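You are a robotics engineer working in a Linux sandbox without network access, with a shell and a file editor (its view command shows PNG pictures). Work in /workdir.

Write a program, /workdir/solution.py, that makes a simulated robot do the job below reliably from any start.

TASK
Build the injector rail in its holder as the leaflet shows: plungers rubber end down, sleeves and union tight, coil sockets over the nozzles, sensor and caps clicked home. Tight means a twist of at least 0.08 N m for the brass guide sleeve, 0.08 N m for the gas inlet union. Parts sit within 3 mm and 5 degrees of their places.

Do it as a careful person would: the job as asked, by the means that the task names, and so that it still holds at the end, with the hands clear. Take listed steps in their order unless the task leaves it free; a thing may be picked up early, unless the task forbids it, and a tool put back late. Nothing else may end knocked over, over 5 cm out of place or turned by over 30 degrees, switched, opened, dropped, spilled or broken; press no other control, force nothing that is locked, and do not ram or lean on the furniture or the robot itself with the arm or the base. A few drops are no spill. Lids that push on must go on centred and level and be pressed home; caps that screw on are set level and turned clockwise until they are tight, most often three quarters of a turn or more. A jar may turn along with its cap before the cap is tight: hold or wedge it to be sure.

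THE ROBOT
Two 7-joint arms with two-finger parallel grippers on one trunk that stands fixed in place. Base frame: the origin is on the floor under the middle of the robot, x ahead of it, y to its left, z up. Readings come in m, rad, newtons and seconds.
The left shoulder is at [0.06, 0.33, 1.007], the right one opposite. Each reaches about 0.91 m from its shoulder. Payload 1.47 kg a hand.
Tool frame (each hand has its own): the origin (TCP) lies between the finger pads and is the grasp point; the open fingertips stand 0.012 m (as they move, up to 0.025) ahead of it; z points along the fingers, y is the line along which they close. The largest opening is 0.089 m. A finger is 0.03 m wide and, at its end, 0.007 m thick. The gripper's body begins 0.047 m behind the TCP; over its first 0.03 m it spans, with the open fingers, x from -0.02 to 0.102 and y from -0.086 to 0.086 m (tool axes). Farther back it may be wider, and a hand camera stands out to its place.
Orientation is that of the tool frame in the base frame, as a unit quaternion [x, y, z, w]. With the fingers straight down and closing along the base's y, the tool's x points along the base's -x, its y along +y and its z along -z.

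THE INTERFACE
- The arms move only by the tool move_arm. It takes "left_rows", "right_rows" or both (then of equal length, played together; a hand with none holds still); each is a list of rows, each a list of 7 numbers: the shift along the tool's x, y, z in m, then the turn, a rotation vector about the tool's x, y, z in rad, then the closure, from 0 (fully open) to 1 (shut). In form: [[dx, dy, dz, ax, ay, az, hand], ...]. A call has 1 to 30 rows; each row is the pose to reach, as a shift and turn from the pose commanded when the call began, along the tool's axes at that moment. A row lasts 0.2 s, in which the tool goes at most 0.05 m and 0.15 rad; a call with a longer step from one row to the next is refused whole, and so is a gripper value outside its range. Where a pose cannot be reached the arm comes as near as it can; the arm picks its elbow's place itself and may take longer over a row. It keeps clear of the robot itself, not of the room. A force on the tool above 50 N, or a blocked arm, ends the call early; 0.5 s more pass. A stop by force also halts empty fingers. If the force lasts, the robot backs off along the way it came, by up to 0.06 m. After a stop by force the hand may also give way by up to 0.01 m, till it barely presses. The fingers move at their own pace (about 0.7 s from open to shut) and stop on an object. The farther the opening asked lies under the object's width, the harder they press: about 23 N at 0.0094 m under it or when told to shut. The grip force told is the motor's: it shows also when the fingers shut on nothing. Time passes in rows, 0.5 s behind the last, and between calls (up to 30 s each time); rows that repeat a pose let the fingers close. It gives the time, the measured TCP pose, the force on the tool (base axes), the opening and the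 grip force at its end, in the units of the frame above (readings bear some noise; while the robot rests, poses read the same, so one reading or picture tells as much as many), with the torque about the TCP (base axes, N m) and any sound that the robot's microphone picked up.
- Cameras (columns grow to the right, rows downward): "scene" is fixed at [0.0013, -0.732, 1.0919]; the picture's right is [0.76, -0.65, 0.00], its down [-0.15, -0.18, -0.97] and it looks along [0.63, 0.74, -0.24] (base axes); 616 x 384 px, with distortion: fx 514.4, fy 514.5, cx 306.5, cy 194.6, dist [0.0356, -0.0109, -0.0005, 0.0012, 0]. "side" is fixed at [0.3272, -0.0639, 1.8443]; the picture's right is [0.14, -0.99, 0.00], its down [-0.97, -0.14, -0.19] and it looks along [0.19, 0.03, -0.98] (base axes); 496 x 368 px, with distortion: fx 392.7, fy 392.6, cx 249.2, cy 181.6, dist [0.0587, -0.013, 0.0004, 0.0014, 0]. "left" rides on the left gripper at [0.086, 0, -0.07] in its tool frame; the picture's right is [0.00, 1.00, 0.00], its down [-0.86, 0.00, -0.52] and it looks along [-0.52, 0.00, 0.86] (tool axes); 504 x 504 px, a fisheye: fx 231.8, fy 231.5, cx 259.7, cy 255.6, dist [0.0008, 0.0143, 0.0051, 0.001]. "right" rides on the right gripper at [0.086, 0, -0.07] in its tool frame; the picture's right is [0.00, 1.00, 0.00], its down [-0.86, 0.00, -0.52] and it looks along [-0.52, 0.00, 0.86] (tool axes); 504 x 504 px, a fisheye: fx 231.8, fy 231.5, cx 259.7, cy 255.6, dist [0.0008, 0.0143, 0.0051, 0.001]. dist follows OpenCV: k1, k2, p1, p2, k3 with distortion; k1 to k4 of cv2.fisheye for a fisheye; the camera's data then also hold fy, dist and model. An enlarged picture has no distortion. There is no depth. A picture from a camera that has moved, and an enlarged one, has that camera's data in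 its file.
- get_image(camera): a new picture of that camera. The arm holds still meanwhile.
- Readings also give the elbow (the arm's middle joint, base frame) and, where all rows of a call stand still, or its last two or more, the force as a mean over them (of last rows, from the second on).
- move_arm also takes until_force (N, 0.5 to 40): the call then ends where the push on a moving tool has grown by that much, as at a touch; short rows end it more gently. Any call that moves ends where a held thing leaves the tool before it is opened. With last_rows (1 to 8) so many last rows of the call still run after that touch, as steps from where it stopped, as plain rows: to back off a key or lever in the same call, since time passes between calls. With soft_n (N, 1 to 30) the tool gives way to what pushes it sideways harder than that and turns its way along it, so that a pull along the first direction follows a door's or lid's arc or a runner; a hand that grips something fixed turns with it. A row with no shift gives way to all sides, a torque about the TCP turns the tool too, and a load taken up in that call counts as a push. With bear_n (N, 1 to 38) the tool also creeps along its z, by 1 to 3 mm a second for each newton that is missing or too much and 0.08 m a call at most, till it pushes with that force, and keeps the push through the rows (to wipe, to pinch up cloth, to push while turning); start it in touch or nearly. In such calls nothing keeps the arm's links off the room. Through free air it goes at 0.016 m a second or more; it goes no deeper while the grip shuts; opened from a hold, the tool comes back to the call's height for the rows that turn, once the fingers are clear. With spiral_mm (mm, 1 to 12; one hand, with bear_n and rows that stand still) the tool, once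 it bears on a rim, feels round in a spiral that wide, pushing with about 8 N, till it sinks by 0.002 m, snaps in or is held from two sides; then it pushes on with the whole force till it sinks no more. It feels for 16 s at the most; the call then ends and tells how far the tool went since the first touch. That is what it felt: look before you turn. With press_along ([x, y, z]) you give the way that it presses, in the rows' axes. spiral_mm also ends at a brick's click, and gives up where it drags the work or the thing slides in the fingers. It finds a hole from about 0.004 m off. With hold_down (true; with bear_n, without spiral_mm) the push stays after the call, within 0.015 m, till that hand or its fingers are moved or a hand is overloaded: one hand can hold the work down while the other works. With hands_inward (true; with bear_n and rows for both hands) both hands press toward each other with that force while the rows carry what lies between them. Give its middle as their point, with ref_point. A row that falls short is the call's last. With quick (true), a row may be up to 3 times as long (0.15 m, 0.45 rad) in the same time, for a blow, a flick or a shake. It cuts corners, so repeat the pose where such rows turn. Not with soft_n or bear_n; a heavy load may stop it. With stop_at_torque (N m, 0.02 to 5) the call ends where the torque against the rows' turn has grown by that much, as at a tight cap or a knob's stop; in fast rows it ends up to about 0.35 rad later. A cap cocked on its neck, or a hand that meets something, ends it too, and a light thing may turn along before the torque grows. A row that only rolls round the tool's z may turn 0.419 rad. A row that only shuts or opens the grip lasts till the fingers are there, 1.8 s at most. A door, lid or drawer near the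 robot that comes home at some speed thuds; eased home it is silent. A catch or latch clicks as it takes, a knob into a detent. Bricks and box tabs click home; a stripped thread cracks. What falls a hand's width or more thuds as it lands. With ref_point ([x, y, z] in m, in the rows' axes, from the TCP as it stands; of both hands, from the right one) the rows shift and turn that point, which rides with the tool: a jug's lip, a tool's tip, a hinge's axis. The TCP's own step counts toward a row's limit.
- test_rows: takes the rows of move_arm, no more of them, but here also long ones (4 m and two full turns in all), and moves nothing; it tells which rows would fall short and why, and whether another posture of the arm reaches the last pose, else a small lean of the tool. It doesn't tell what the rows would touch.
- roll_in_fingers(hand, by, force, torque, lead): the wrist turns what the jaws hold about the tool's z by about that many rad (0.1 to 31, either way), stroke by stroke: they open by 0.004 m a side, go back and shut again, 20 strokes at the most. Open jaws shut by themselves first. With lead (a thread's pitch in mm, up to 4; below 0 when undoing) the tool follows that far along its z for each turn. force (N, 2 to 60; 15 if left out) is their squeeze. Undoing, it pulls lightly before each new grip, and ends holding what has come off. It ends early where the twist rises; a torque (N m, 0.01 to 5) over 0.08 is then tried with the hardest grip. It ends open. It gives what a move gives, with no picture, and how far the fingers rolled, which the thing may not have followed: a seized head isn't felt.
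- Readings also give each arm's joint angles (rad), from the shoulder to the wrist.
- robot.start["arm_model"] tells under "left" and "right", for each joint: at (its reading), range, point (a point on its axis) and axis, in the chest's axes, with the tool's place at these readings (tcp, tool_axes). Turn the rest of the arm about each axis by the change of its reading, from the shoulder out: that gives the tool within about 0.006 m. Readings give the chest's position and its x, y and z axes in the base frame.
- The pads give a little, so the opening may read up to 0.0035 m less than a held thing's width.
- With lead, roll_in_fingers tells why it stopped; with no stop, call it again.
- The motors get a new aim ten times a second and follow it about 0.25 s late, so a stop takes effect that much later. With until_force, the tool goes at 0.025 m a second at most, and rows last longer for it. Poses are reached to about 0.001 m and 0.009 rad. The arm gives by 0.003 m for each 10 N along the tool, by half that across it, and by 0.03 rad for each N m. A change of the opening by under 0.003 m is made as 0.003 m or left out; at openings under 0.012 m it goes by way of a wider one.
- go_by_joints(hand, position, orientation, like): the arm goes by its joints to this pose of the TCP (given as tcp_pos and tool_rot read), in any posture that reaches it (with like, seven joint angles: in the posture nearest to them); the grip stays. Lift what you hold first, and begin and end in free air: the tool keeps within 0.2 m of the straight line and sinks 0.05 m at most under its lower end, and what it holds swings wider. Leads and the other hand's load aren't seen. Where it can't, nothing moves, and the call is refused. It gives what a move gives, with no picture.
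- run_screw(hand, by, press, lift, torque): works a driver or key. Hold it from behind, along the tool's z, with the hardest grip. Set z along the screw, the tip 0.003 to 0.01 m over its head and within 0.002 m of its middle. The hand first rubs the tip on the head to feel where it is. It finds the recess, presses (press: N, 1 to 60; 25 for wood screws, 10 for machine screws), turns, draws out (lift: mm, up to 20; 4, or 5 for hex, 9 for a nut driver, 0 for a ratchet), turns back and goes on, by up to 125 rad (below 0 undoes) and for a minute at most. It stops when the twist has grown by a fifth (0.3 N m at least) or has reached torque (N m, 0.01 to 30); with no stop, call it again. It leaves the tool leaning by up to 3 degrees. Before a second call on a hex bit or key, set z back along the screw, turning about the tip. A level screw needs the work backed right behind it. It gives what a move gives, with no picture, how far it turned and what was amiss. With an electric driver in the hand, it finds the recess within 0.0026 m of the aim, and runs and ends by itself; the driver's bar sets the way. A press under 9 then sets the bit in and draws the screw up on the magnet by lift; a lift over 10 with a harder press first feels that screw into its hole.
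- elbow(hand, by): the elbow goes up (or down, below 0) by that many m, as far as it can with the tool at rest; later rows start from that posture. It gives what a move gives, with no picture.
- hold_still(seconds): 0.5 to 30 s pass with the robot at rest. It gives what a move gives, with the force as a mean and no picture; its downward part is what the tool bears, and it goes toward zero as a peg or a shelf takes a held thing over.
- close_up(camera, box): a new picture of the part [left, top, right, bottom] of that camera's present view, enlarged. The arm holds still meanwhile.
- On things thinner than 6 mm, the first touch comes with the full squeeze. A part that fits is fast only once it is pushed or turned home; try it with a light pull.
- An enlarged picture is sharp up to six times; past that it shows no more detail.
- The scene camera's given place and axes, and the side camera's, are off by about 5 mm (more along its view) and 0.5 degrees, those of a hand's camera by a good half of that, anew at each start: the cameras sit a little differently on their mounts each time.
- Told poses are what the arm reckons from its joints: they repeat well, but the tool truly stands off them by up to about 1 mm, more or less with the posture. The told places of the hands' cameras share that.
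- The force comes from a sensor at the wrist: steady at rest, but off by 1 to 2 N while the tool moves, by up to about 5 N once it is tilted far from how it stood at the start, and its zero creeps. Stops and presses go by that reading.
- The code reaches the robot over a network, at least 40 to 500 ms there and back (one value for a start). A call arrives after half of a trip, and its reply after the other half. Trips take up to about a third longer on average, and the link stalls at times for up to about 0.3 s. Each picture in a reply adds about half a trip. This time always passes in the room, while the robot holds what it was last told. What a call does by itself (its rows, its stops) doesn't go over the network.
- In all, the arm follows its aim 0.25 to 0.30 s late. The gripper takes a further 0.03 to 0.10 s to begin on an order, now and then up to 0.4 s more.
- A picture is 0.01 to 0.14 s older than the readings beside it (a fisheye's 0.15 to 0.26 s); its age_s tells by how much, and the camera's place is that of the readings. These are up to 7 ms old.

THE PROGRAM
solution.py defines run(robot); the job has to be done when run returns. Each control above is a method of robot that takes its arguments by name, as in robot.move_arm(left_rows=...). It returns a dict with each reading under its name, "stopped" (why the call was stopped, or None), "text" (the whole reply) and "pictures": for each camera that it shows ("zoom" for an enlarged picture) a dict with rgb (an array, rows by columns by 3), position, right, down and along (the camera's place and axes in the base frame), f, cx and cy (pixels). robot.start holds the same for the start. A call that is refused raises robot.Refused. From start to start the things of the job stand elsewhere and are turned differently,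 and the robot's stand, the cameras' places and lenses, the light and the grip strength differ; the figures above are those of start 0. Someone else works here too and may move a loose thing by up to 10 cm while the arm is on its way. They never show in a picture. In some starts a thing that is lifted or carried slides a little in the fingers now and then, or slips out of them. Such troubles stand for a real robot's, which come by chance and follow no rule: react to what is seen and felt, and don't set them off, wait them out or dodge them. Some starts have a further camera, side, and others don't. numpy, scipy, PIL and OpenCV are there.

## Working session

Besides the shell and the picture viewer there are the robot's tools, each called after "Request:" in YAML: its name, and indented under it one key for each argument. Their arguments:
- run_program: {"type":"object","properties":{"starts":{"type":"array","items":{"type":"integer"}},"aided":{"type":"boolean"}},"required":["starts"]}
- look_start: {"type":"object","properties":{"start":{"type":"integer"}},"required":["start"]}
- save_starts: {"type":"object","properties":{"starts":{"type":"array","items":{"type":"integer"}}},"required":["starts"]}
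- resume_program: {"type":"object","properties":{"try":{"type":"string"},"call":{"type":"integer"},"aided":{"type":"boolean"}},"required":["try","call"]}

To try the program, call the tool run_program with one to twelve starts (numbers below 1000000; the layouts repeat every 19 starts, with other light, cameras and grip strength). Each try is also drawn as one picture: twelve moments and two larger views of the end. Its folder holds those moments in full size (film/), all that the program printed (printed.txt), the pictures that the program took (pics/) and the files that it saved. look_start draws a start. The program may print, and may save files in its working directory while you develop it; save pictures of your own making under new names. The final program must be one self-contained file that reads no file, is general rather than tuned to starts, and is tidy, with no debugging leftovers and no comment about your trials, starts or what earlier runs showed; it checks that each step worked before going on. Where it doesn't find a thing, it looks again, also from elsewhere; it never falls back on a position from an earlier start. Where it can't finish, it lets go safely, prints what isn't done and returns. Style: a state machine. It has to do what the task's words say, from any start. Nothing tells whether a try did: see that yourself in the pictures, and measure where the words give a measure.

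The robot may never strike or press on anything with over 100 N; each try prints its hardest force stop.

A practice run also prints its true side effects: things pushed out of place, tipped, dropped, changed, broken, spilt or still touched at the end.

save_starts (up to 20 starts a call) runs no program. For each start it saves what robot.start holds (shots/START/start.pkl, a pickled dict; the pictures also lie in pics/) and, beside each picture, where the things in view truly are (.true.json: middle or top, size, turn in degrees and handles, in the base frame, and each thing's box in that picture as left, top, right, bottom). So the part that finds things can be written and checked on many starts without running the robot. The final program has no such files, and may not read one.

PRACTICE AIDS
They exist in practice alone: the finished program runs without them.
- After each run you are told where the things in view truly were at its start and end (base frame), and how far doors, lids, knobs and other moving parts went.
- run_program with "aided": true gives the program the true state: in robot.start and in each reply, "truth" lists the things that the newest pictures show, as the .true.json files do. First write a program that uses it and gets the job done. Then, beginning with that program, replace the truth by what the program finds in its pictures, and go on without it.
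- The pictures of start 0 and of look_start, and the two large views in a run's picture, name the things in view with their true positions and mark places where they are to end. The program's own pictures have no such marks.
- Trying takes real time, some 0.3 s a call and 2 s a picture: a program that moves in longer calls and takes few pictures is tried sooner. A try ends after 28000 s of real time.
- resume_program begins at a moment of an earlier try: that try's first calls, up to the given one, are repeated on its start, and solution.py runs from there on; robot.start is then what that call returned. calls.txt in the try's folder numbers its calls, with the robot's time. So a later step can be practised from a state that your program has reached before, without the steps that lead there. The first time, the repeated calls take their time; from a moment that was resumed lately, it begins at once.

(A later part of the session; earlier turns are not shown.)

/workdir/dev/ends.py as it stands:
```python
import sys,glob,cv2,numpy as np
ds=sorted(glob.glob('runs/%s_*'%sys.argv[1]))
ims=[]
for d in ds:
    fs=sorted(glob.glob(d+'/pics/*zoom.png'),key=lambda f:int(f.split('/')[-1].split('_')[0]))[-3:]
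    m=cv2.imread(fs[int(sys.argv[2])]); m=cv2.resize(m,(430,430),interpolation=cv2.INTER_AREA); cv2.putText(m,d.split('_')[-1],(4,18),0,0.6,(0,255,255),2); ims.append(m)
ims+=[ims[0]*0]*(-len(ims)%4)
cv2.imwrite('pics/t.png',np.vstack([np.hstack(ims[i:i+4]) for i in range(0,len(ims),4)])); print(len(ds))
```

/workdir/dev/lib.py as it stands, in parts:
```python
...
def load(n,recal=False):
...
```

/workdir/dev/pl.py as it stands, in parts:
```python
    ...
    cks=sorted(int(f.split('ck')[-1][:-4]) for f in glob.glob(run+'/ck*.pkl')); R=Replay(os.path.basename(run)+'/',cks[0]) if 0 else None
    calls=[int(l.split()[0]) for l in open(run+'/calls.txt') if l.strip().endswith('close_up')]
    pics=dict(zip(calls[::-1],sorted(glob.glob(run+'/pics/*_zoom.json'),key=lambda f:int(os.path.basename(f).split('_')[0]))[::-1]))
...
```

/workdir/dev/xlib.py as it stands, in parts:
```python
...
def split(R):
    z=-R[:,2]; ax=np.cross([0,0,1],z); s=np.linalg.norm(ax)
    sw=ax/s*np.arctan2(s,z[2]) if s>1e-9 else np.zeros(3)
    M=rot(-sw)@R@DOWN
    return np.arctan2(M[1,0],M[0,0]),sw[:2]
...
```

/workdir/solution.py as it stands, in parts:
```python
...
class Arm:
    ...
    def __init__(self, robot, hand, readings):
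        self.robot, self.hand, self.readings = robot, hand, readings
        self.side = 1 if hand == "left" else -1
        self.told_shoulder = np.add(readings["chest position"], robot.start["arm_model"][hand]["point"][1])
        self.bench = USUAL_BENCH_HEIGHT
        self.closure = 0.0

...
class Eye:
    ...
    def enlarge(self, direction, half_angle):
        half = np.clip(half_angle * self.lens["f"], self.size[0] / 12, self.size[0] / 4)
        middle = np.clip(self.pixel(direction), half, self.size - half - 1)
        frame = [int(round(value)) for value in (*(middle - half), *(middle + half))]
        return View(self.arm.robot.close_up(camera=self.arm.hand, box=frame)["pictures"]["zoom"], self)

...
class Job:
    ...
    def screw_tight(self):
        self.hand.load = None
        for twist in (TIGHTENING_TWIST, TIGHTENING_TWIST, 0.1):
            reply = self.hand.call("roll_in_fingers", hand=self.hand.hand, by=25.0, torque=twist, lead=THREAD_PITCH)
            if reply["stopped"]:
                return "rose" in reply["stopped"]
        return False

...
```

View /workdir/pics/t.png

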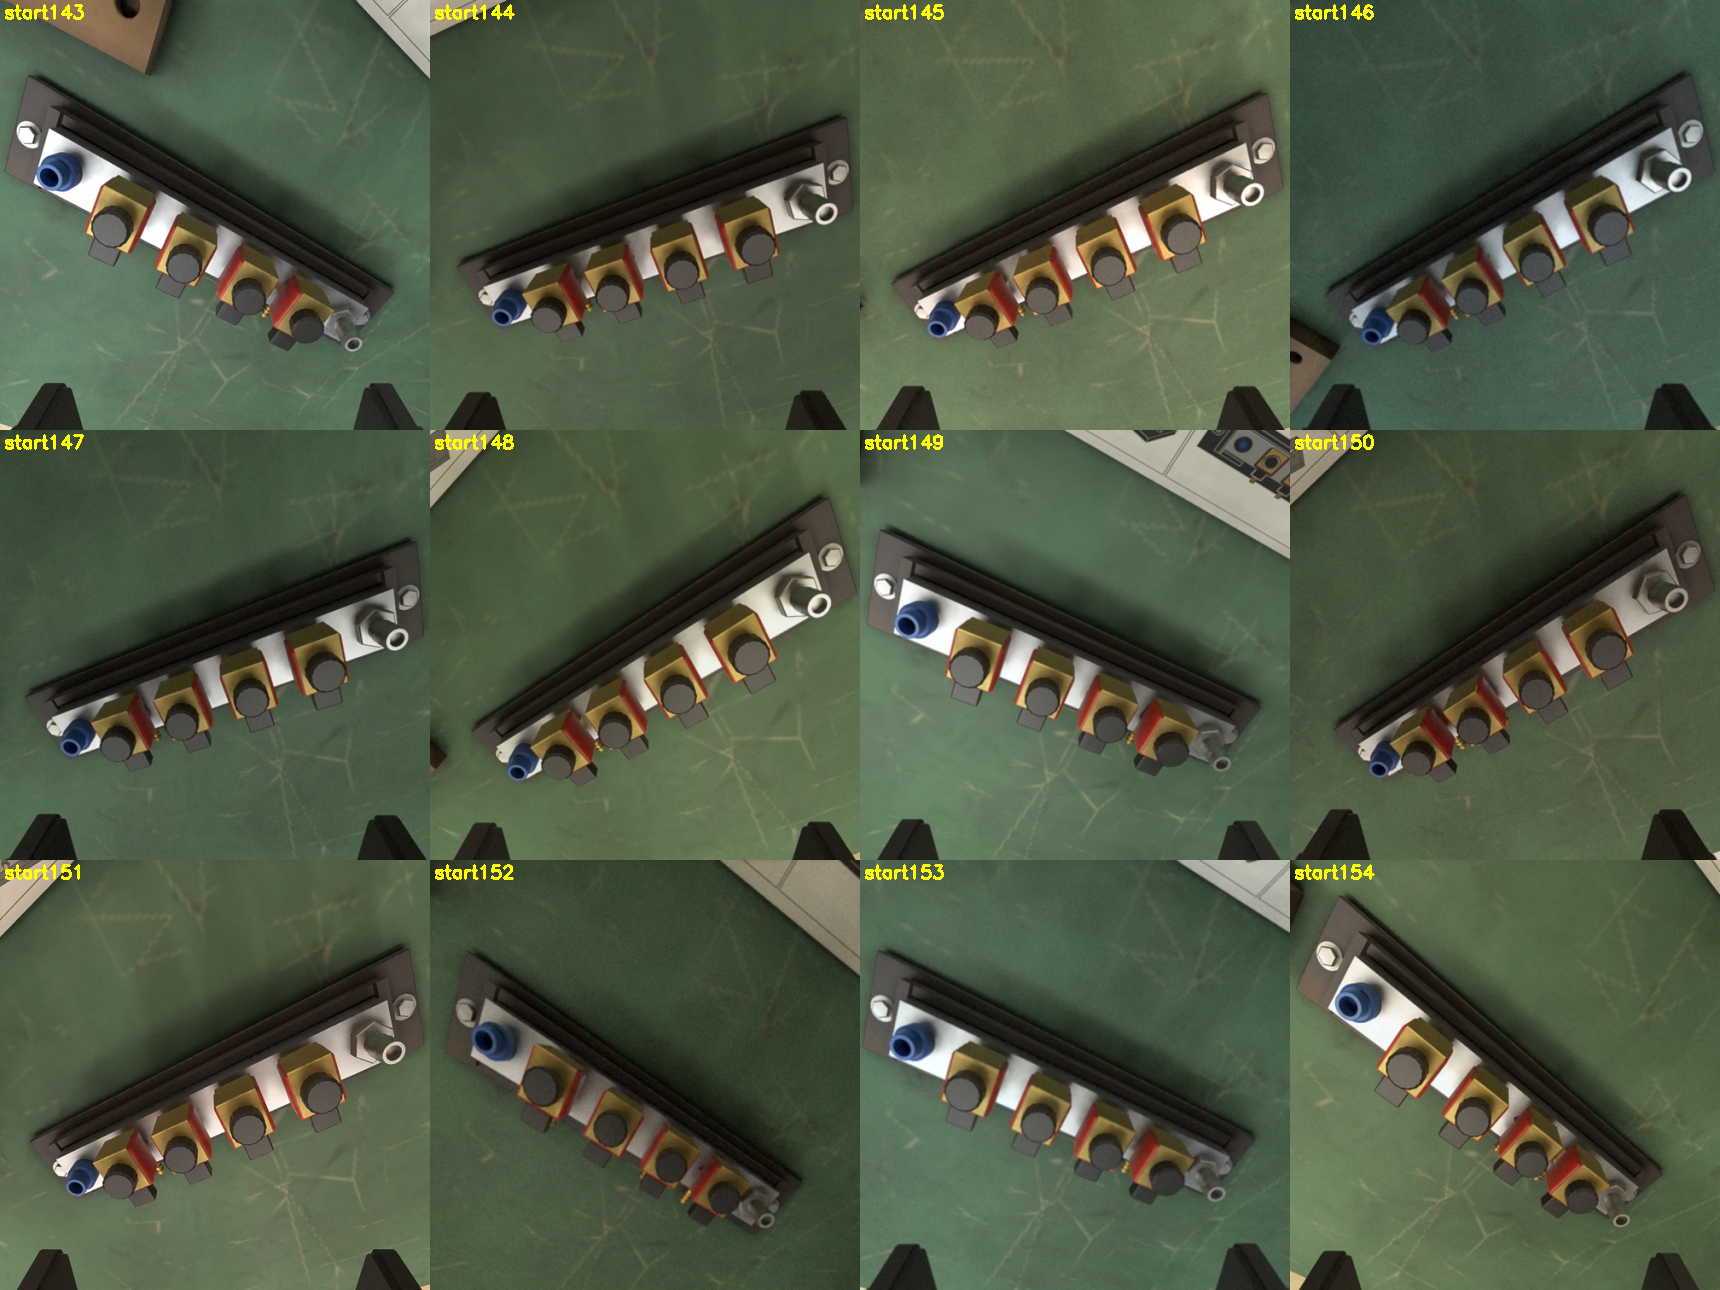

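Request:
run_program:
  starts: [155,156,157,158,159,160,161]

```text
start 155: the program ran to its end; ended at 1569 s after 719 calls; force stops 0; side effects: none; picture: runs/049_start155/film.png
truly, at the start (base frame, m): injector rail middle [0.531, -0.019, 0.755], turned -6.0 degrees; injector plunger middle [0.686, 0.381, 0.758], turned -136.0 degrees; injector coil middle [0.591, 0.401, 0.755], turned 94.0 degrees; injector plunger middle [0.774, 0.269, 0.768], turned -85.0 degrees; injector coil middle [0.633, 0.265, 0.755], turned -46.0 degrees; injector plunger middle [0.581, 0.321, 0.758], turned -168.0 degrees; injector coil middle [0.882, -0.166, 0.755], turned 115.0 degrees; injector plunger middle [0.78, 0.197, 0.768], turned -85.0 degrees; injector coil middle [0.488, -0.26, 0.755], turned 90.0 degrees; brass guide sleeve middle [0.77, -0.024, 0.75], turned 56.0 degrees; coil retaining cap middle [0.491, 0.249, 0.746], turned 76.0 degrees; brass guide sleeve middle [0.843, -0.271, 0.75], turned 83.0 degrees; coil retaining cap middle [0.615, 0.096, 0.746], turned 161.0 degrees; brass guide sleeve middle [0.499, -0.115, 0.75], turned 168.0 degrees; coil retaining cap middle [0.731, -0.379, 0.746], turned -60.0 degrees; brass guide sleeve middle [0.792, -0.18, 0.75], turned -68.0 degrees
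truly, at the end (base frame, m): injector rail middle [0.675, 0.049, 0.763], turned -90.0 degrees; injector plunger middle [0.685, 0.028, 0.78], turned -138.0 degrees; injector coil middle [0.679, 0.113, 0.802], turned -90.0 degrees; injector plunger middle [0.685, 0.112, 0.78], turned -82.0 degrees; injector coil middle [0.679, 0.07, 0.802], turned -90.0 degrees; injector plunger middle [0.685, 0.07, 0.78], turned -171.0 degrees; injector coil middle [0.679, 0.028, 0.802], turned -90.0 degrees; injector plunger middle [0.685, -0.013, 0.78], turned -66.0 degrees; injector coil middle [0.679, -0.014, 0.802], turned -89.0 degrees; brass guide sleeve middle [0.685, -0.014, 0.799], turned -61.0 degrees; coil retaining cap middle [0.685, 0.07, 0.824], turned 76.0 degrees; brass guide sleeve middle [0.685, 0.028, 0.799], turned -114.0 degrees; coil retaining cap middle [0.685, 0.112, 0.824], turned 176.0 degrees; brass guide sleeve middle [0.685, 0.112, 0.799], turned 45.0 degrees; coil retaining cap middle [0.685, 0.028, 0.824], turned -60.0 degrees; brass guide sleeve middle [0.685, 0.07, 0.799], turned 45.0 degrees
align: a rail slipped out of the fingers
put_down: a plunger slipped out of the fingers
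The injector rail is built.

start 156: the program ran to its end; ended at 1476 s after 708 calls; force stops 0; side effects: none; picture: runs/049_start156/film.png
truly, at the start (base frame, m): injector rail middle [0.478, -0.075, 0.755], turned -46.0 degrees; injector plunger middle [0.597, 0.237, 0.768], turned -71.0 degrees; injector coil middle [0.726, 0.317, 0.755], turned -56.0 degrees; injector plunger middle [0.609, 0.203, 0.768], turned -71.0 degrees; injector coil middle [0.631, 0.014, 0.755], turned 73.0 degrees; injector plunger middle [0.621, 0.169, 0.768], turned -71.0 degrees; injector coil middle [0.767, -0.346, 0.755], turned 152.0 degrees; injector plunger middle [0.704, 0.09, 0.766], turned 13.0 degrees; injector coil middle [0.604, -0.375, 0.755], turned -88.0 degrees; brass guide sleeve middle [0.686, -0.28, 0.75], turned -145.0 degrees; coil retaining cap middle [0.669, 0.363, 0.746], turned -73.0 degrees; brass guide sleeve middle [0.766, -0.414, 0.75], turned 1.0 degrees; coil retaining cap middle [0.552, 0.081, 0.746], turned -1.0 degrees; brass guide sleeve middle [0.534, -0.24, 0.75], turned -106.0 degrees; coil retaining cap middle [0.766, -0.051, 0.746], turned 153.0 degrees; brass guide sleeve middle [0.544, -0.324, 0.75], turned -84.0 degrees
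truly, at the end (base frame, m): injector rail middle [0.676, -0.05, 0.763], turned -90.0 degrees; injector plunger middle [0.685, -0.029, 0.78], turned -65.0 degrees; injector coil middle [0.679, 0.013, 0.802], turned -90.0 degrees; injector plunger middle [0.685, -0.071, 0.78], turned -75.0 degrees; injector coil middle [0.68, -0.113, 0.802], turned -90.0 degrees; injector plunger middle [0.685, -0.113, 0.78], turned -64.0 degrees; injector coil middle [0.679, -0.071, 0.802], turned -88.0 degrees; injector plunger middle [0.685, 0.012, 0.78], turned 10.0 degrees; injector coil middle [0.679, -0.03, 0.802], turned -90.0 degrees; brass guide sleeve middle [0.685, -0.113, 0.799], turned -58.0 degrees; coil retaining cap middle [0.685, -0.029, 0.824], turned -58.0 degrees; brass guide sleeve middle [0.685, 0.013, 0.799], turned 119.0 degrees; coil retaining cap middle [0.685, 0.013, 0.824], turned -2.0 degrees; brass guide sleeve middle [0.685, -0.071, 0.799], turned 105.0 degrees; coil retaining cap middle [0.685, -0.071, 0.824], turned 96.0 degrees; brass guide sleeve middle [0.685, -0.029, 0.799], turned 90.0 degrees
approach: a coil is not where it was
verify: the coil A is not home
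The injector rail is built.

start 157: the program ran to its end; ended at 1549 s after 746 calls; force stops 0; side effects: none; picture: runs/049_start157/film.png
truly, at the start (base frame, m): injector rail middle [0.478, 0.039, 0.755], turned -150.0 degrees; injector plunger middle [0.834, 0.419, 0.758], turned 150.0 degrees; injector coil middle [0.529, 0.322, 0.755], turned -126.0 degrees; injector plunger middle [0.719, 0.346, 0.768], turned -76.0 degrees; injector coil middle [0.526, 0.255, 0.755], turned -51.0 degrees; injector plunger middle [0.728, 0.311, 0.768], turned -76.0 degrees; injector coil middle [0.492, -0.35, 0.755], turned -96.0 degrees; injector plunger middle [0.737, 0.276, 0.768], turned -76.0 degrees; injector coil middle [0.617, -0.331, 0.755], turned -128.0 degrees; brass guide sleeve middle [0.516, -0.131, 0.75], turned 45.0 degrees; coil retaining cap middle [0.626, 0.371, 0.746], turned 77.0 degrees; brass guide sleeve middle [0.726, 0.07, 0.75], turned -52.0 degrees; coil retaining cap middle [0.568, 0.151, 0.746], turned -17.0 degrees; brass guide sleeve middle [0.68, -0.204, 0.75], turned 94.0 degrees; coil retaining cap middle [0.789, -0.191, 0.746], turned -113.0 degrees; brass guide sleeve middle [0.411, -0.128, 0.75], turned 91.0 degrees
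truly, at the end (base frame, m): injector rail middle [0.625, 0.1, 0.763], turned -90.0 degrees; injector plunger middle [0.635, 0.079, 0.78], turned 52.0 degrees; injector coil middle [0.629, 0.163, 0.802], turned -90.0 degrees; injector plunger middle [0.635, 0.037, 0.78], turned 79.0 degrees; injector coil middle [0.629, 0.037, 0.802], turned -90.0 degrees; injector plunger middle [0.635, 0.121, 0.78], turned -76.0 degrees; injector coil middle [0.629, 0.078, 0.802], turned -88.0 degrees; injector plunger middle [0.635, 0.163, 0.78], turned -75.0 degrees; injector coil middle [0.629, 0.121, 0.802], turned -91.0 degrees; brass guide sleeve middle [0.635, 0.163, 0.799], turned -135.0 degrees; coil retaining cap middle [0.635, 0.121, 0.824], turned 75.0 degrees; brass guide sleeve middle [0.635, 0.079, 0.799], turned 75.0 degrees; coil retaining cap middle [0.635, 0.163, 0.824], turned -13.0 degrees; brass guide sleeve middle [0.635, 0.121, 0.799], turned -60.0 degrees; coil retaining cap middle [0.635, 0.037, 0.824], turned -110.0 degrees; brass guide sleeve middle [0.635, 0.037, 0.799], turned -59.0 degrees
align: a plunger slipped out of the fingers
put_down: a plunger slipped out of the fingers
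grasp: a sleeve slipped out of the fingers
approach: a coil is not where it was
inspect: the coil A has shifted
The injector rail is built.

start 158: the program ran to its end; ended at 1281 s after 597 calls; force stops 0; side effects: none; picture: runs/049_start158/film.png
truly, at the start (base frame, m): injector rail middle [0.482, 0.237, 0.755], turned 84.0 degrees; injector plunger middle [0.626, 0.427, 0.758], turned 77.0 degrees; injector coil middle [0.523, 0.408, 0.755], turned 168.0 degrees; injector plunger middle [0.662, 0.303, 0.768], turned -87.0 degrees; injector coil middle [0.661, 0.019, 0.755], turned -109.0 degrees; injector plunger middle [0.664, 0.267, 0.768], turned -87.0 degrees; injector coil middle [0.633, -0.087, 0.755], turned 148.0 degrees; injector plunger middle [0.589, 0.175, 0.766], turned -51.0 degrees; injector coil middle [0.401, -0.025, 0.755], turned 141.0 degrees; brass guide sleeve middle [0.527, -0.297, 0.75], turned 150.0 degrees; coil retaining cap middle [0.461, 0.437, 0.746], turned 157.0 degrees; brass guide sleeve middle [0.617, -0.25, 0.75], turned 144.0 degrees; coil retaining cap middle [0.402, 0.25, 0.746], turned 46.0 degrees; brass guide sleeve middle [0.472, 0.039, 0.75], turned 170.0 degrees; coil retaining cap middle [0.575, -0.125, 0.746], turned -58.0 degrees; brass guide sleeve middle [0.385, 0.095, 0.75], turned 62.0 degrees
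truly, at the end (base frame, m): injector rail middle [0.575, 0.1, 0.763], turned -90.0 degrees; injector plunger middle [0.585, 0.037, 0.78], turned 70.0 degrees; injector coil middle [0.579, 0.121, 0.802], turned -90.0 degrees; injector plunger middle [0.585, 0.079, 0.78], turned -80.0 degrees; injector coil middle [0.579, 0.037, 0.802], turned -90.0 degrees; injector plunger middle [0.585, 0.121, 0.78], turned -79.0 degrees; injector coil middle [0.579, 0.079, 0.802], turned -90.0 degrees; injector plunger middle [0.585, 0.163, 0.78], turned -55.0 degrees; injector coil middle [0.579, 0.162, 0.802], turned -90.0 degrees; brass guide sleeve middle [0.585, 0.079, 0.799], turned -31.0 degrees; coil retaining cap middle [0.585, 0.079, 0.824], turned 156.0 degrees; brass guide sleeve middle [0.585, 0.121, 0.799], turned -67.0 degrees; coil retaining cap middle [0.585, 0.163, 0.824], turned 48.0 degrees; brass guide sleeve middle [0.585, 0.037, 0.799], turned -45.0 degrees; coil retaining cap middle [0.585, 0.121, 0.824], turned -58.0 degrees; brass guide sleeve middle [0.585, 0.163, 0.799], turned -120.0 degrees
approach: a sleeve is not where it was
The injector rail is built.

start 159: the program ran to its end; ended at 1348 s after 593 calls; force stops 0; side effects: none; picture: runs/049_start159/film.png
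truly, at the start (base frame, m): injector rail middle [0.519, 0.033, 0.755], turned 69.0 degrees; injector plunger middle [0.765, 0.424, 0.758], turned 121.0 degrees; injector coil middle [0.533, 0.291, 0.755], turned 139.0 degrees; injector plunger middle [0.724, 0.278, 0.768], turned -86.0 degrees; injector coil middle [0.611, 0.229, 0.755], turned -98.0 degrees; injector plunger middle [0.726, 0.242, 0.768], turned -86.0 degrees; injector coil middle [0.671, -0.318, 0.755], turned 157.0 degrees; injector plunger middle [0.734, 0.056, 0.758], turned -45.0 degrees; injector coil middle [0.703, -0.009, 0.755], turned -84.0 degrees; brass guide sleeve middle [0.724, -0.131, 0.75], turned -129.0 degrees; coil retaining cap middle [0.663, 0.445, 0.746], turned -168.0 degrees; brass guide sleeve middle [0.503, -0.149, 0.75], turned -1.0 degrees; coil retaining cap middle [0.497, 0.231, 0.746], turned -77.0 degrees; brass guide sleeve middle [0.693, -0.397, 0.75], turned -24.0 degrees; coil retaining cap middle [0.499, -0.235, 0.746], turned 124.0 degrees; brass guide sleeve middle [0.521, -0.311, 0.75], turned 176.0 degrees
truly, at the end (base frame, m): injector rail middle [0.626, 0.0, 0.763], turned -90.0 degrees; injector plunger middle [0.635, -0.021, 0.78], turned 119.0 degrees; injector coil middle [0.63, -0.021, 0.802], turned -90.0 degrees; injector plunger middle [0.636, 0.021, 0.78], turned -91.0 degrees; injector coil middle [0.63, 0.063, 0.802], turned -91.0 degrees; injector plunger middle [0.636, 0.063, 0.78], turned -92.0 degrees; injector coil middle [0.63, -0.062, 0.802], turned -90.0 degrees; injector plunger middle [0.636, -0.063, 0.78], turned -15.0 degrees; injector coil middle [0.63, 0.021, 0.802], turned -91.0 degrees; brass guide sleeve middle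 [0.635, -0.063, 0.799], turned 79.0 degrees; coil retaining cap middle [0.635, 0.021, 0.824], turned -168.0 degrees; brass guide sleeve middle [0.635, -0.021, 0.799], turned 124.0 degrees; coil retaining cap middle [0.635, 0.063, 0.824], turned -78.0 degrees; brass guide sleeve middle [0.635, 0.021, 0.799], turned 120.0 degrees; coil retaining cap middle [0.635, -0.063, 0.824], turned 122.0 degrees; brass guide sleeve middle [0.635, 0.063, 0.799], turned 70.0 degrees
The injector rail is built.

start 160: the program ran to its end; ended at 1785 s after 789 calls; force stops 0; side effects: none; picture: runs/049_start160/film.png
truly, at the start (base frame, m): injector rail middle [0.549, -0.178, 0.755], turned -89.0 degrees; injector plunger middle [0.693, 0.251, 0.768], turned -107.0 degrees; injector coil middle [0.48, 0.114, 0.755], turned -48.0 degrees; injector plunger middle [0.682, 0.216, 0.768], turned -107.0 degrees; injector coil middle [0.493, 0.045, 0.755], turned 91.0 degrees; injector plunger middle [0.672, 0.182, 0.768], turned -107.0 degrees; injector coil middle [0.503, -0.418, 0.755], turned 171.0 degrees; injector plunger middle [0.49, -0.054, 0.758], turned -132.0 degrees; injector coil middle [0.745, -0.023, 0.755], turned 161.0 degrees; brass guide sleeve middle [0.723, -0.188, 0.75], turned -20.0 degrees; coil retaining cap middle [0.74, 0.093, 0.746], turned 23.0 degrees; brass guide sleeve middle [0.521, -0.341, 0.75], turned -150.0 degrees; coil retaining cap middle [0.437, 0.029, 0.746], turned 148.0 degrees; brass guide sleeve middle [0.71, -0.308, 0.75], turned -42.0 degrees; coil retaining cap middle [0.478, -0.281, 0.746], turned -166.0 degrees; brass guide sleeve middle [0.391, -0.447, 0.75], turned 178.0 degrees
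truly, at the end (base frame, m): injector rail middle [0.626, -0.1, 0.763], turned -90.0 degrees; injector plunger middle [0.635, -0.079, 0.78], turned -108.0 degrees; injector coil middle [0.629, -0.121, 0.802], turned -90.0 degrees; injector plunger middle [0.635, -0.037, 0.78], turned -101.0 degrees; injector coil middle [0.629, -0.037, 0.802], turned -89.0 degrees; injector plunger middle [0.635, -0.121, 0.78], turned -4.0 degrees; injector coil middle [0.629, -0.163, 0.802], turned -90.0 degrees; injector plunger middle [0.635, -0.163, 0.78], turned -125.0 degrees; injector coil middle [0.629, -0.079, 0.802], turned -90.0 degrees; brass guide sleeve middle [0.635, -0.163, 0.799], turned 136.0 degrees; coil retaining cap middle [0.635, -0.037, 0.824], turned -5.0 degrees; brass guide sleeve middle [0.635, -0.037, 0.799], turned 66.0 degrees; coil retaining cap middle [0.635, -0.079, 0.824], turned 145.0 degrees; brass guide sleeve middle [0.635, -0.121, 0.799], turned 107.0 degrees; coil retaining cap middle [0.635, -0.121, 0.824], turned -164.0 degrees; brass guide sleeve middle [0.635, -0.079, 0.799], turned -54.0 degrees
align: a plunger slipped out of the fingers
grasp: a plunger slipped out of the fingers
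put_down: a sleeve slipped out of the fingers
put_down: a sleeve did not stay as it was set down
put_down: a sensor slipped out of the fingers
The injector rail is built.

start 161: the program ran to its end; ended at 1374 s after 636 calls; force stops 0; side effects: none; picture: runs/049_start161/film.png
truly, at the start (base frame, m): injector rail middle [0.482, 0.125, 0.755], turned 11.0 degrees; injector plunger middle [0.725, 0.381, 0.768], turned -92.0 degrees; injector coil middle [0.558, 0.494, 0.755], turned 94.0 degrees; injector plunger middle [0.724, 0.345, 0.768], turned -92.0 degrees; injector coil middle [0.725, 0.156, 0.755], turned 106.0 degrees; injector plunger middle [0.723, 0.309, 0.768], turned -92.0 degrees; injector coil middle [0.717, -0.084, 0.755], turned -117.0 degrees; injector plunger middle [0.647, 0.221, 0.746], turned -9.0 degrees; injector coil middle [0.696, -0.199, 0.755], turned 1.0 degrees; brass guide sleeve middle [0.586, -0.314, 0.75], turned -53.0 degrees; coil retaining cap middle [0.567, 0.366, 0.746], turned 152.0 degrees; brass guide sleeve middle [0.51, -0.178, 0.75], turned -46.0 degrees; coil retaining cap middle [0.711, 0.032, 0.746], turned -171.0 degrees; brass guide sleeve middle [0.515, -0.281, 0.75], turned 21.0 degrees; coil retaining cap middle [0.509, -0.11, 0.746], turned -109.0 degrees; brass guide sleeve middle [0.504, -0.02, 0.75], turned -142.0 degrees
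truly, at the end (base frame, m): injector rail middle [0.626, 0.05, 0.763], turned -90.0 degrees; injector plunger middle [0.635, 0.028, 0.78], turned -92.0 degrees; injector coil middle [0.629, 0.071, 0.802], turned -90.0 degrees; injector plunger middle [0.635, 0.07, 0.78], turned -106.0 degrees; injector coil middle [0.629, -0.014, 0.802], turned -90.0 degrees; injector plunger middle [0.635, 0.113, 0.78], turned -96.0 degrees; injector coil middle [0.629, 0.029, 0.802], turned -91.0 degrees; injector plunger middle [0.635, -0.014, 0.78], turned 33.0 degrees; injector coil middle [0.629, 0.113, 0.802], turned -90.0 degrees; brass guide sleeve middle [0.635, 0.071, 0.799], turned 122.0 degrees; coil retaining cap middle [0.635, 0.029, 0.824], turned 150.0 degrees; brass guide sleeve middle [0.635, -0.013, 0.799], turned 140.0 degrees; coil retaining cap middle [0.635, 0.113, 0.824], turned -169.0 degrees; brass guide sleeve middle [0.635, 0.029, 0.799], turned 135.0 degrees; coil retaining cap middle [0.635, 0.071, 0.824], turned -106.0 degrees; brass guide sleeve middle [0.635, 0.113, 0.799], turned 30.0 degrees
grasp: a coil slipped out of the fingers
align: a coil slipped out of the fingers
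put_down: a coil slipped out of the fingers
The injector rail is built.
```

```bash
cd /workdir; python dev/ends.py 049 1; cp pics/t.png pics/t_ends.png; cmp solution.py runs/049_start161/solution.py && cmp solution.py /tmp/final_v3.py && echo same; cat runs/048_*/printed.txt runs/049_*/printed.txt | sed -E 's/^[a-z_]+: (a|the) [a-z]+( [A-D])? //' | sort | uniq -c; for k in slipped "not where" "did not stay" "shifted\|not home"; do echo "$k: $(grep -l "$k" runs/04[89]_*/printed.txt | wc -l) tries"; done
python - <<'E'
import glob,json,cv2,numpy as np
R={143:(.635,0),144:(.685,.1),145:(.635,.05),146:(.635,0),147:(.535,.15),148:(.585,0),149:(.685,-.05),150:(.585,0),151:(.635,.05),152:(.685,.05),153:(.635,-.05),154:(.585,.1),155:(.685,.05),156:(.685,-.05),157:(.635,.1),158:(.585,.1),159:(.635,0),160:(.635,-.1),161:(.635,.05)}
tiles=[]
for s,(x,y) in R.items():
    d=glob.glob('runs/04[89]_start%d'%s)[0]
    calls=[l.split()[3] for l in open(d+'/calls.txt') if len(l.split())>3]
    n=calls[:calls.index('roll_in_fingers')].count('close_up')
    fs=sorted(glob.glob(d+'/pics/*zoom.json'),key=lambda f:int(f.split('/')[-1].split('_')[0]))[:n]
    hits=[]
    for f in fs:
        j=json.load(open(f)); p=np.array(j['position']); a=np.array(j['along'])
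        ds=[np.linalg.norm(np.cross(np.array([x,y+o,.78])-p,a)) for o in (-.063,-.021,.021,.063)]
        hits.append(int(np.argmin(ds)) if min(ds)<.007 else None)
    row=[]
    for k in range(4):
        idx=[i for i in range(len(hits)-1) if hits[i]==k and hits[i+1]!=k and i>0 and hits[i-1]==k]
        m=cv2.imread(fs[idx[0]].replace('.json','.png')) if idx else np.zeros((200,200,3),np.uint8)
        h=m.shape[0]; m=cv2.resize(m[h//6:-h//6,h//6:-h//6],(150,150),interpolation=cv2.INTER_AREA); cv2.putText(m,str(s),(2,12),0,.4,(0,255,255),1); row.append(m)
    tiles.append(np.hstack(row))
tiles+=[tiles[0]*0]*(-len(tiles)%3)
cv2.imwrite('pics/t_plungers.png',np.vstack([np.hstack(tiles[i:i+3]) for i in range(0,len(tiles),3)]))
E
```

```text
7
same
     19 The injector rail is built.
      2 did not stay as it was set down
      2 has shifted
      1 is not home
     11 is not where it was
     21 slipped out of the fingers
slipped: 8 tries
not where: 10 tries
did not stay: 2 tries
shifted\|not home: 3 tries
```

View /workdir/pics/t_ends.png

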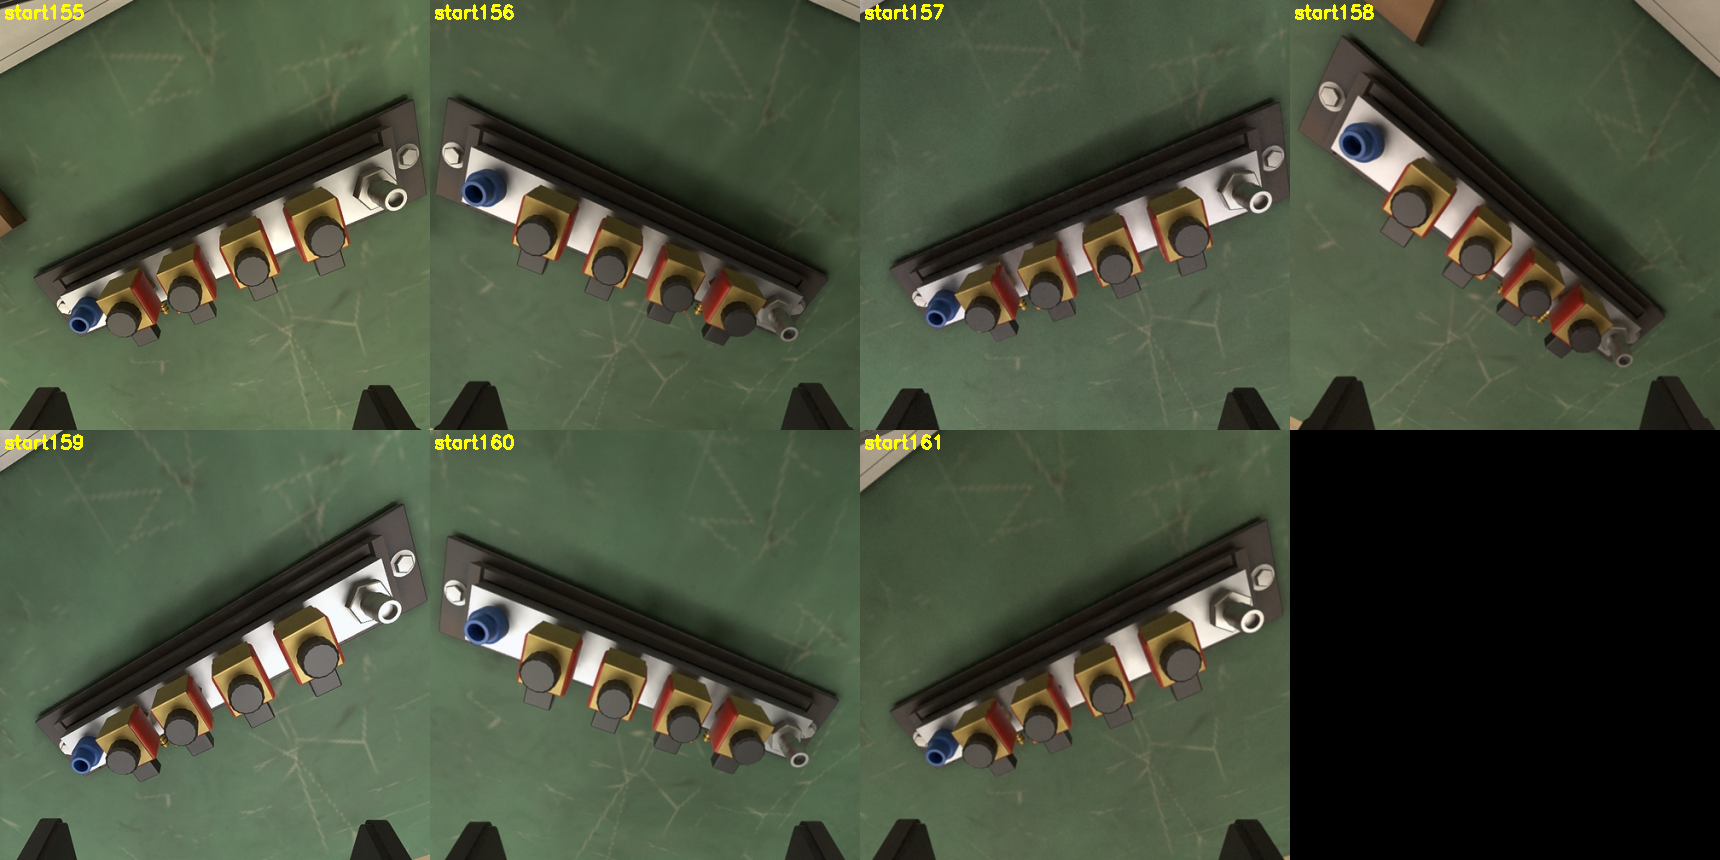

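View /workdir/pics/t_plungers.png

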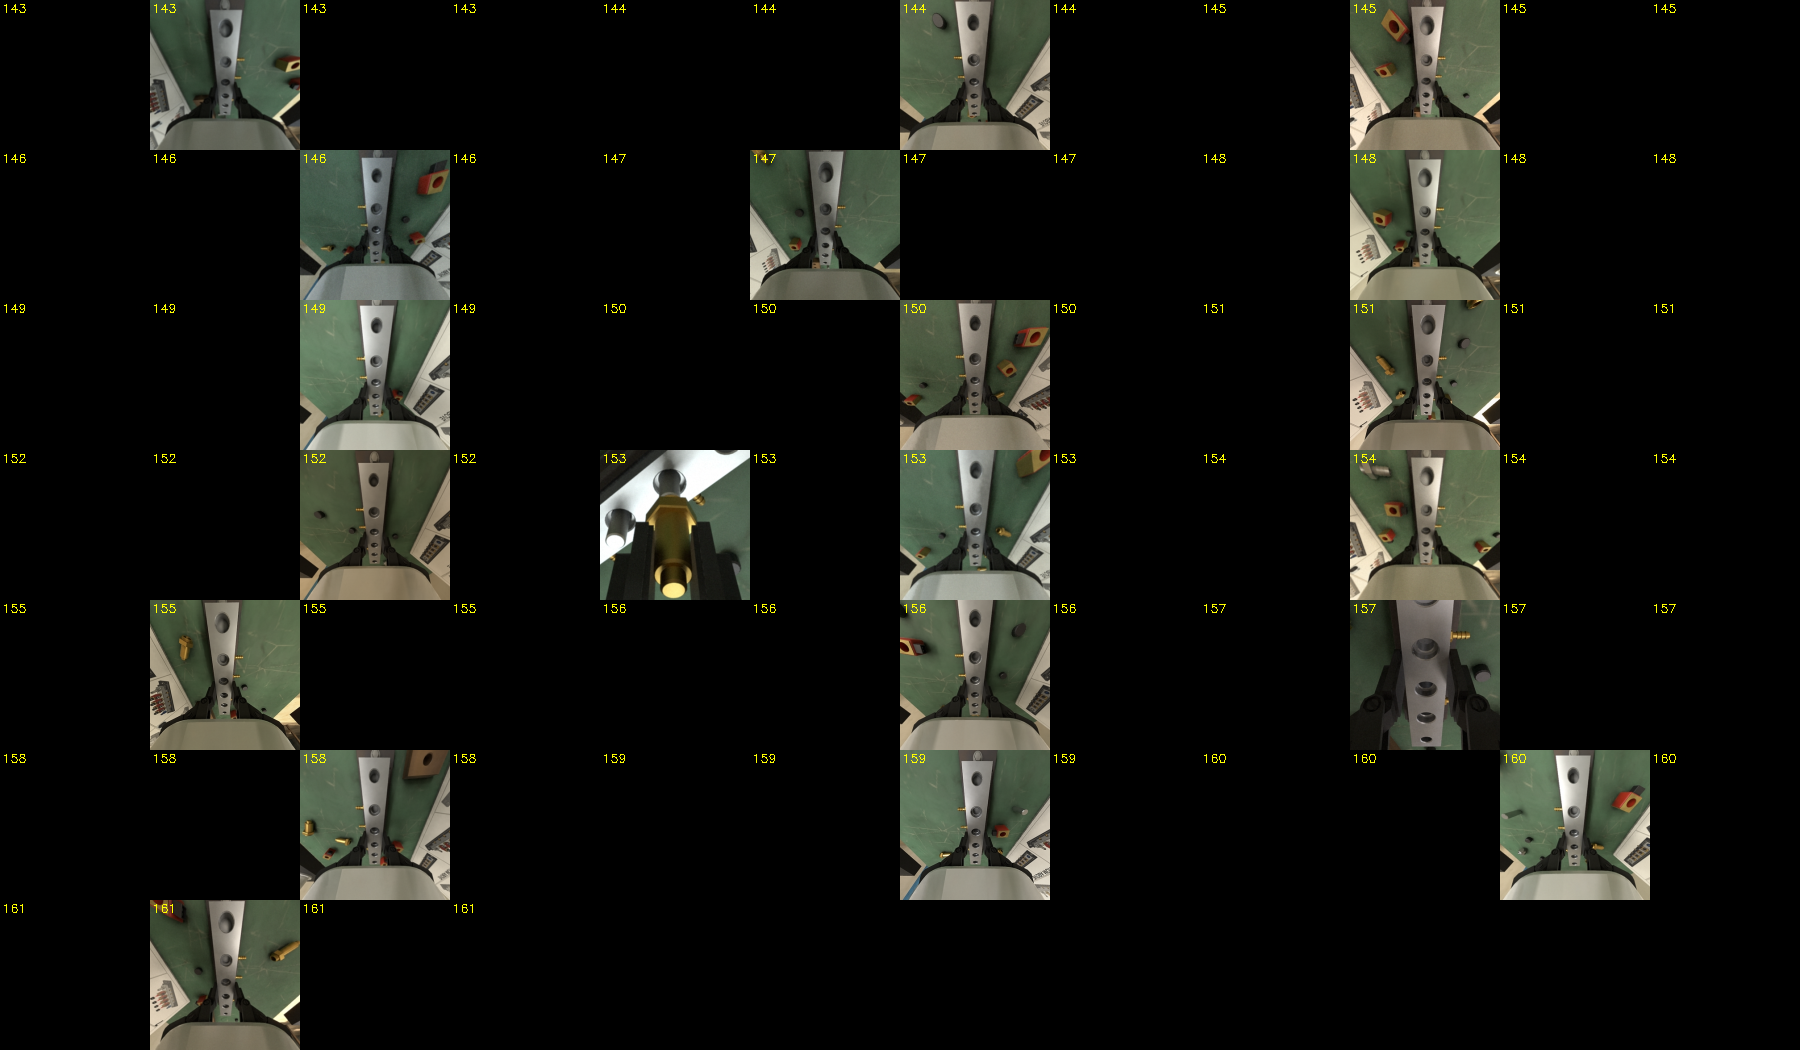

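```bash
cd /workdir; python - <<'E'
import glob,json,cv2,numpy as np
R={143:(.635,0),144:(.685,.1),145:(.635,.05),146:(.635,0),147:(.535,.15),148:(.585,0),149:(.685,-.05),150:(.585,0),151:(.635,.05),152:(.685,.05),153:(.635,-.05),154:(.585,.1),155:(.685,.05),156:(.685,-.05),157:(.635,.1),158:(.585,.1),159:(.635,0),160:(.635,-.1),161:(.635,.05)}
tiles=[]
for s,(x,y) in R.items():
    d=glob.glob('runs/04[89]_start%d'%s)[0]
    calls=[l.split()[3] for l in open(d+'/calls.txt') if len(l.split())>3]
    n=calls[:calls.index('roll_in_fingers')].count('close_up')
    fs=sorted(glob.glob(d+'/pics/*zoom.json'),key=lambda f:int(f.split('/')[-1].split('_')[0]))[:n]
    row=[]
    for o in (-.063,-.021,.021,.063):
        best=None
        for f in fs:
            j=json.load(open(f)); v=np.array([x,y+o,.798])-j['position']; z=v@j['along']
            if not 0.02<z<0.135: continue
            u=j['cx']+j['f']*(v@j['right'])/z; w=j['cy']+j['f']*(v@j['down'])/z
            H=cv2.imread(f.replace('.json','.png')).shape[0]; r=j['f']*.022/z
            if abs(u-H/2)<.1*H and abs(w-H/2)<.3*H and r>.15*H:
                m=cv2.imread(f.replace('.json','.png')); c=cv2.getRectSubPix(m,(int(2*r),)*2,(u,w-0.2*r))
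                hsv=cv2.cvtColor(c[int(.6*r):int(1.6*r),int(.7*r):int(1.3*r)],cv2.COLOR_BGR2HSV)
                if ((hsv[...,1]>130)&(hsv[...,0]<32)&(hsv[...,0]>10)).mean()<.08: best=c
        m=cv2.resize(best,(140,140),interpolation=cv2.INTER_AREA) if best is not None else np.zeros((140,140,3),np.uint8)
        cv2.putText(m,str(s),(2,12),0,.4,(0,255,255),1); row.append(m)
    tiles.append(np.hstack(row))
tiles+=[tiles[0]*0]*(-len(tiles)%3)
cv2.imwrite('pics/t_plungers.png',np.vstack([np.hstack(tiles[i:i+3]) for i in range(0,len(tiles),3)]))
E
```

```text
(no output)
```

View /workdir/pics/t_plungers.png

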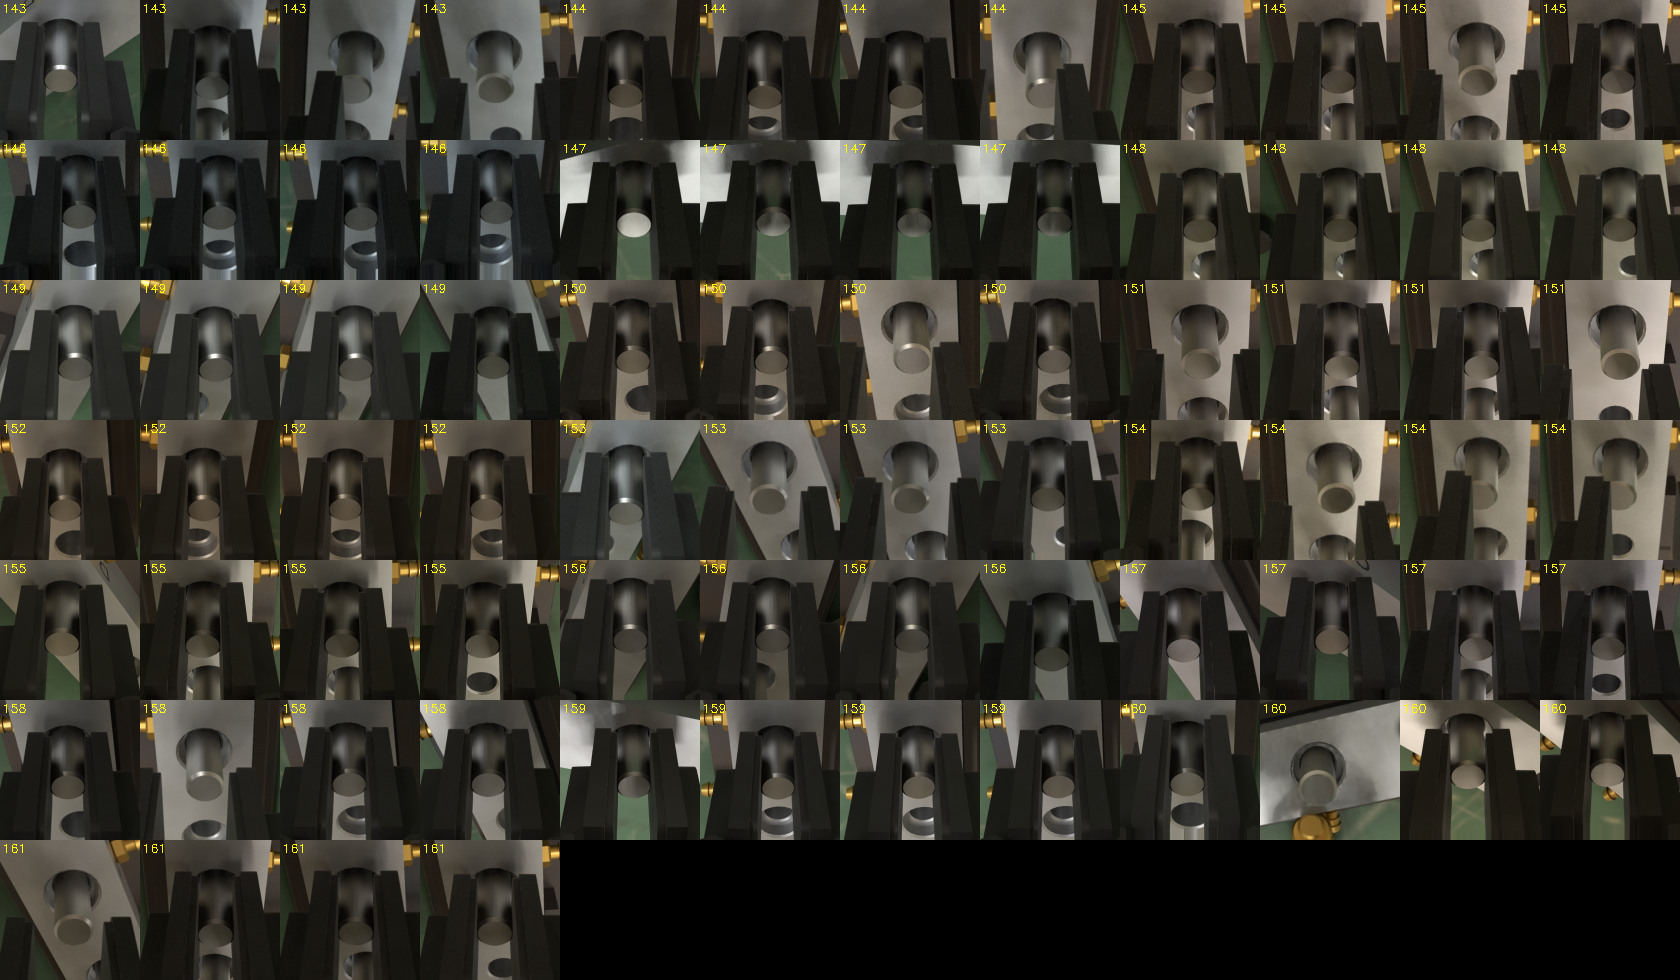

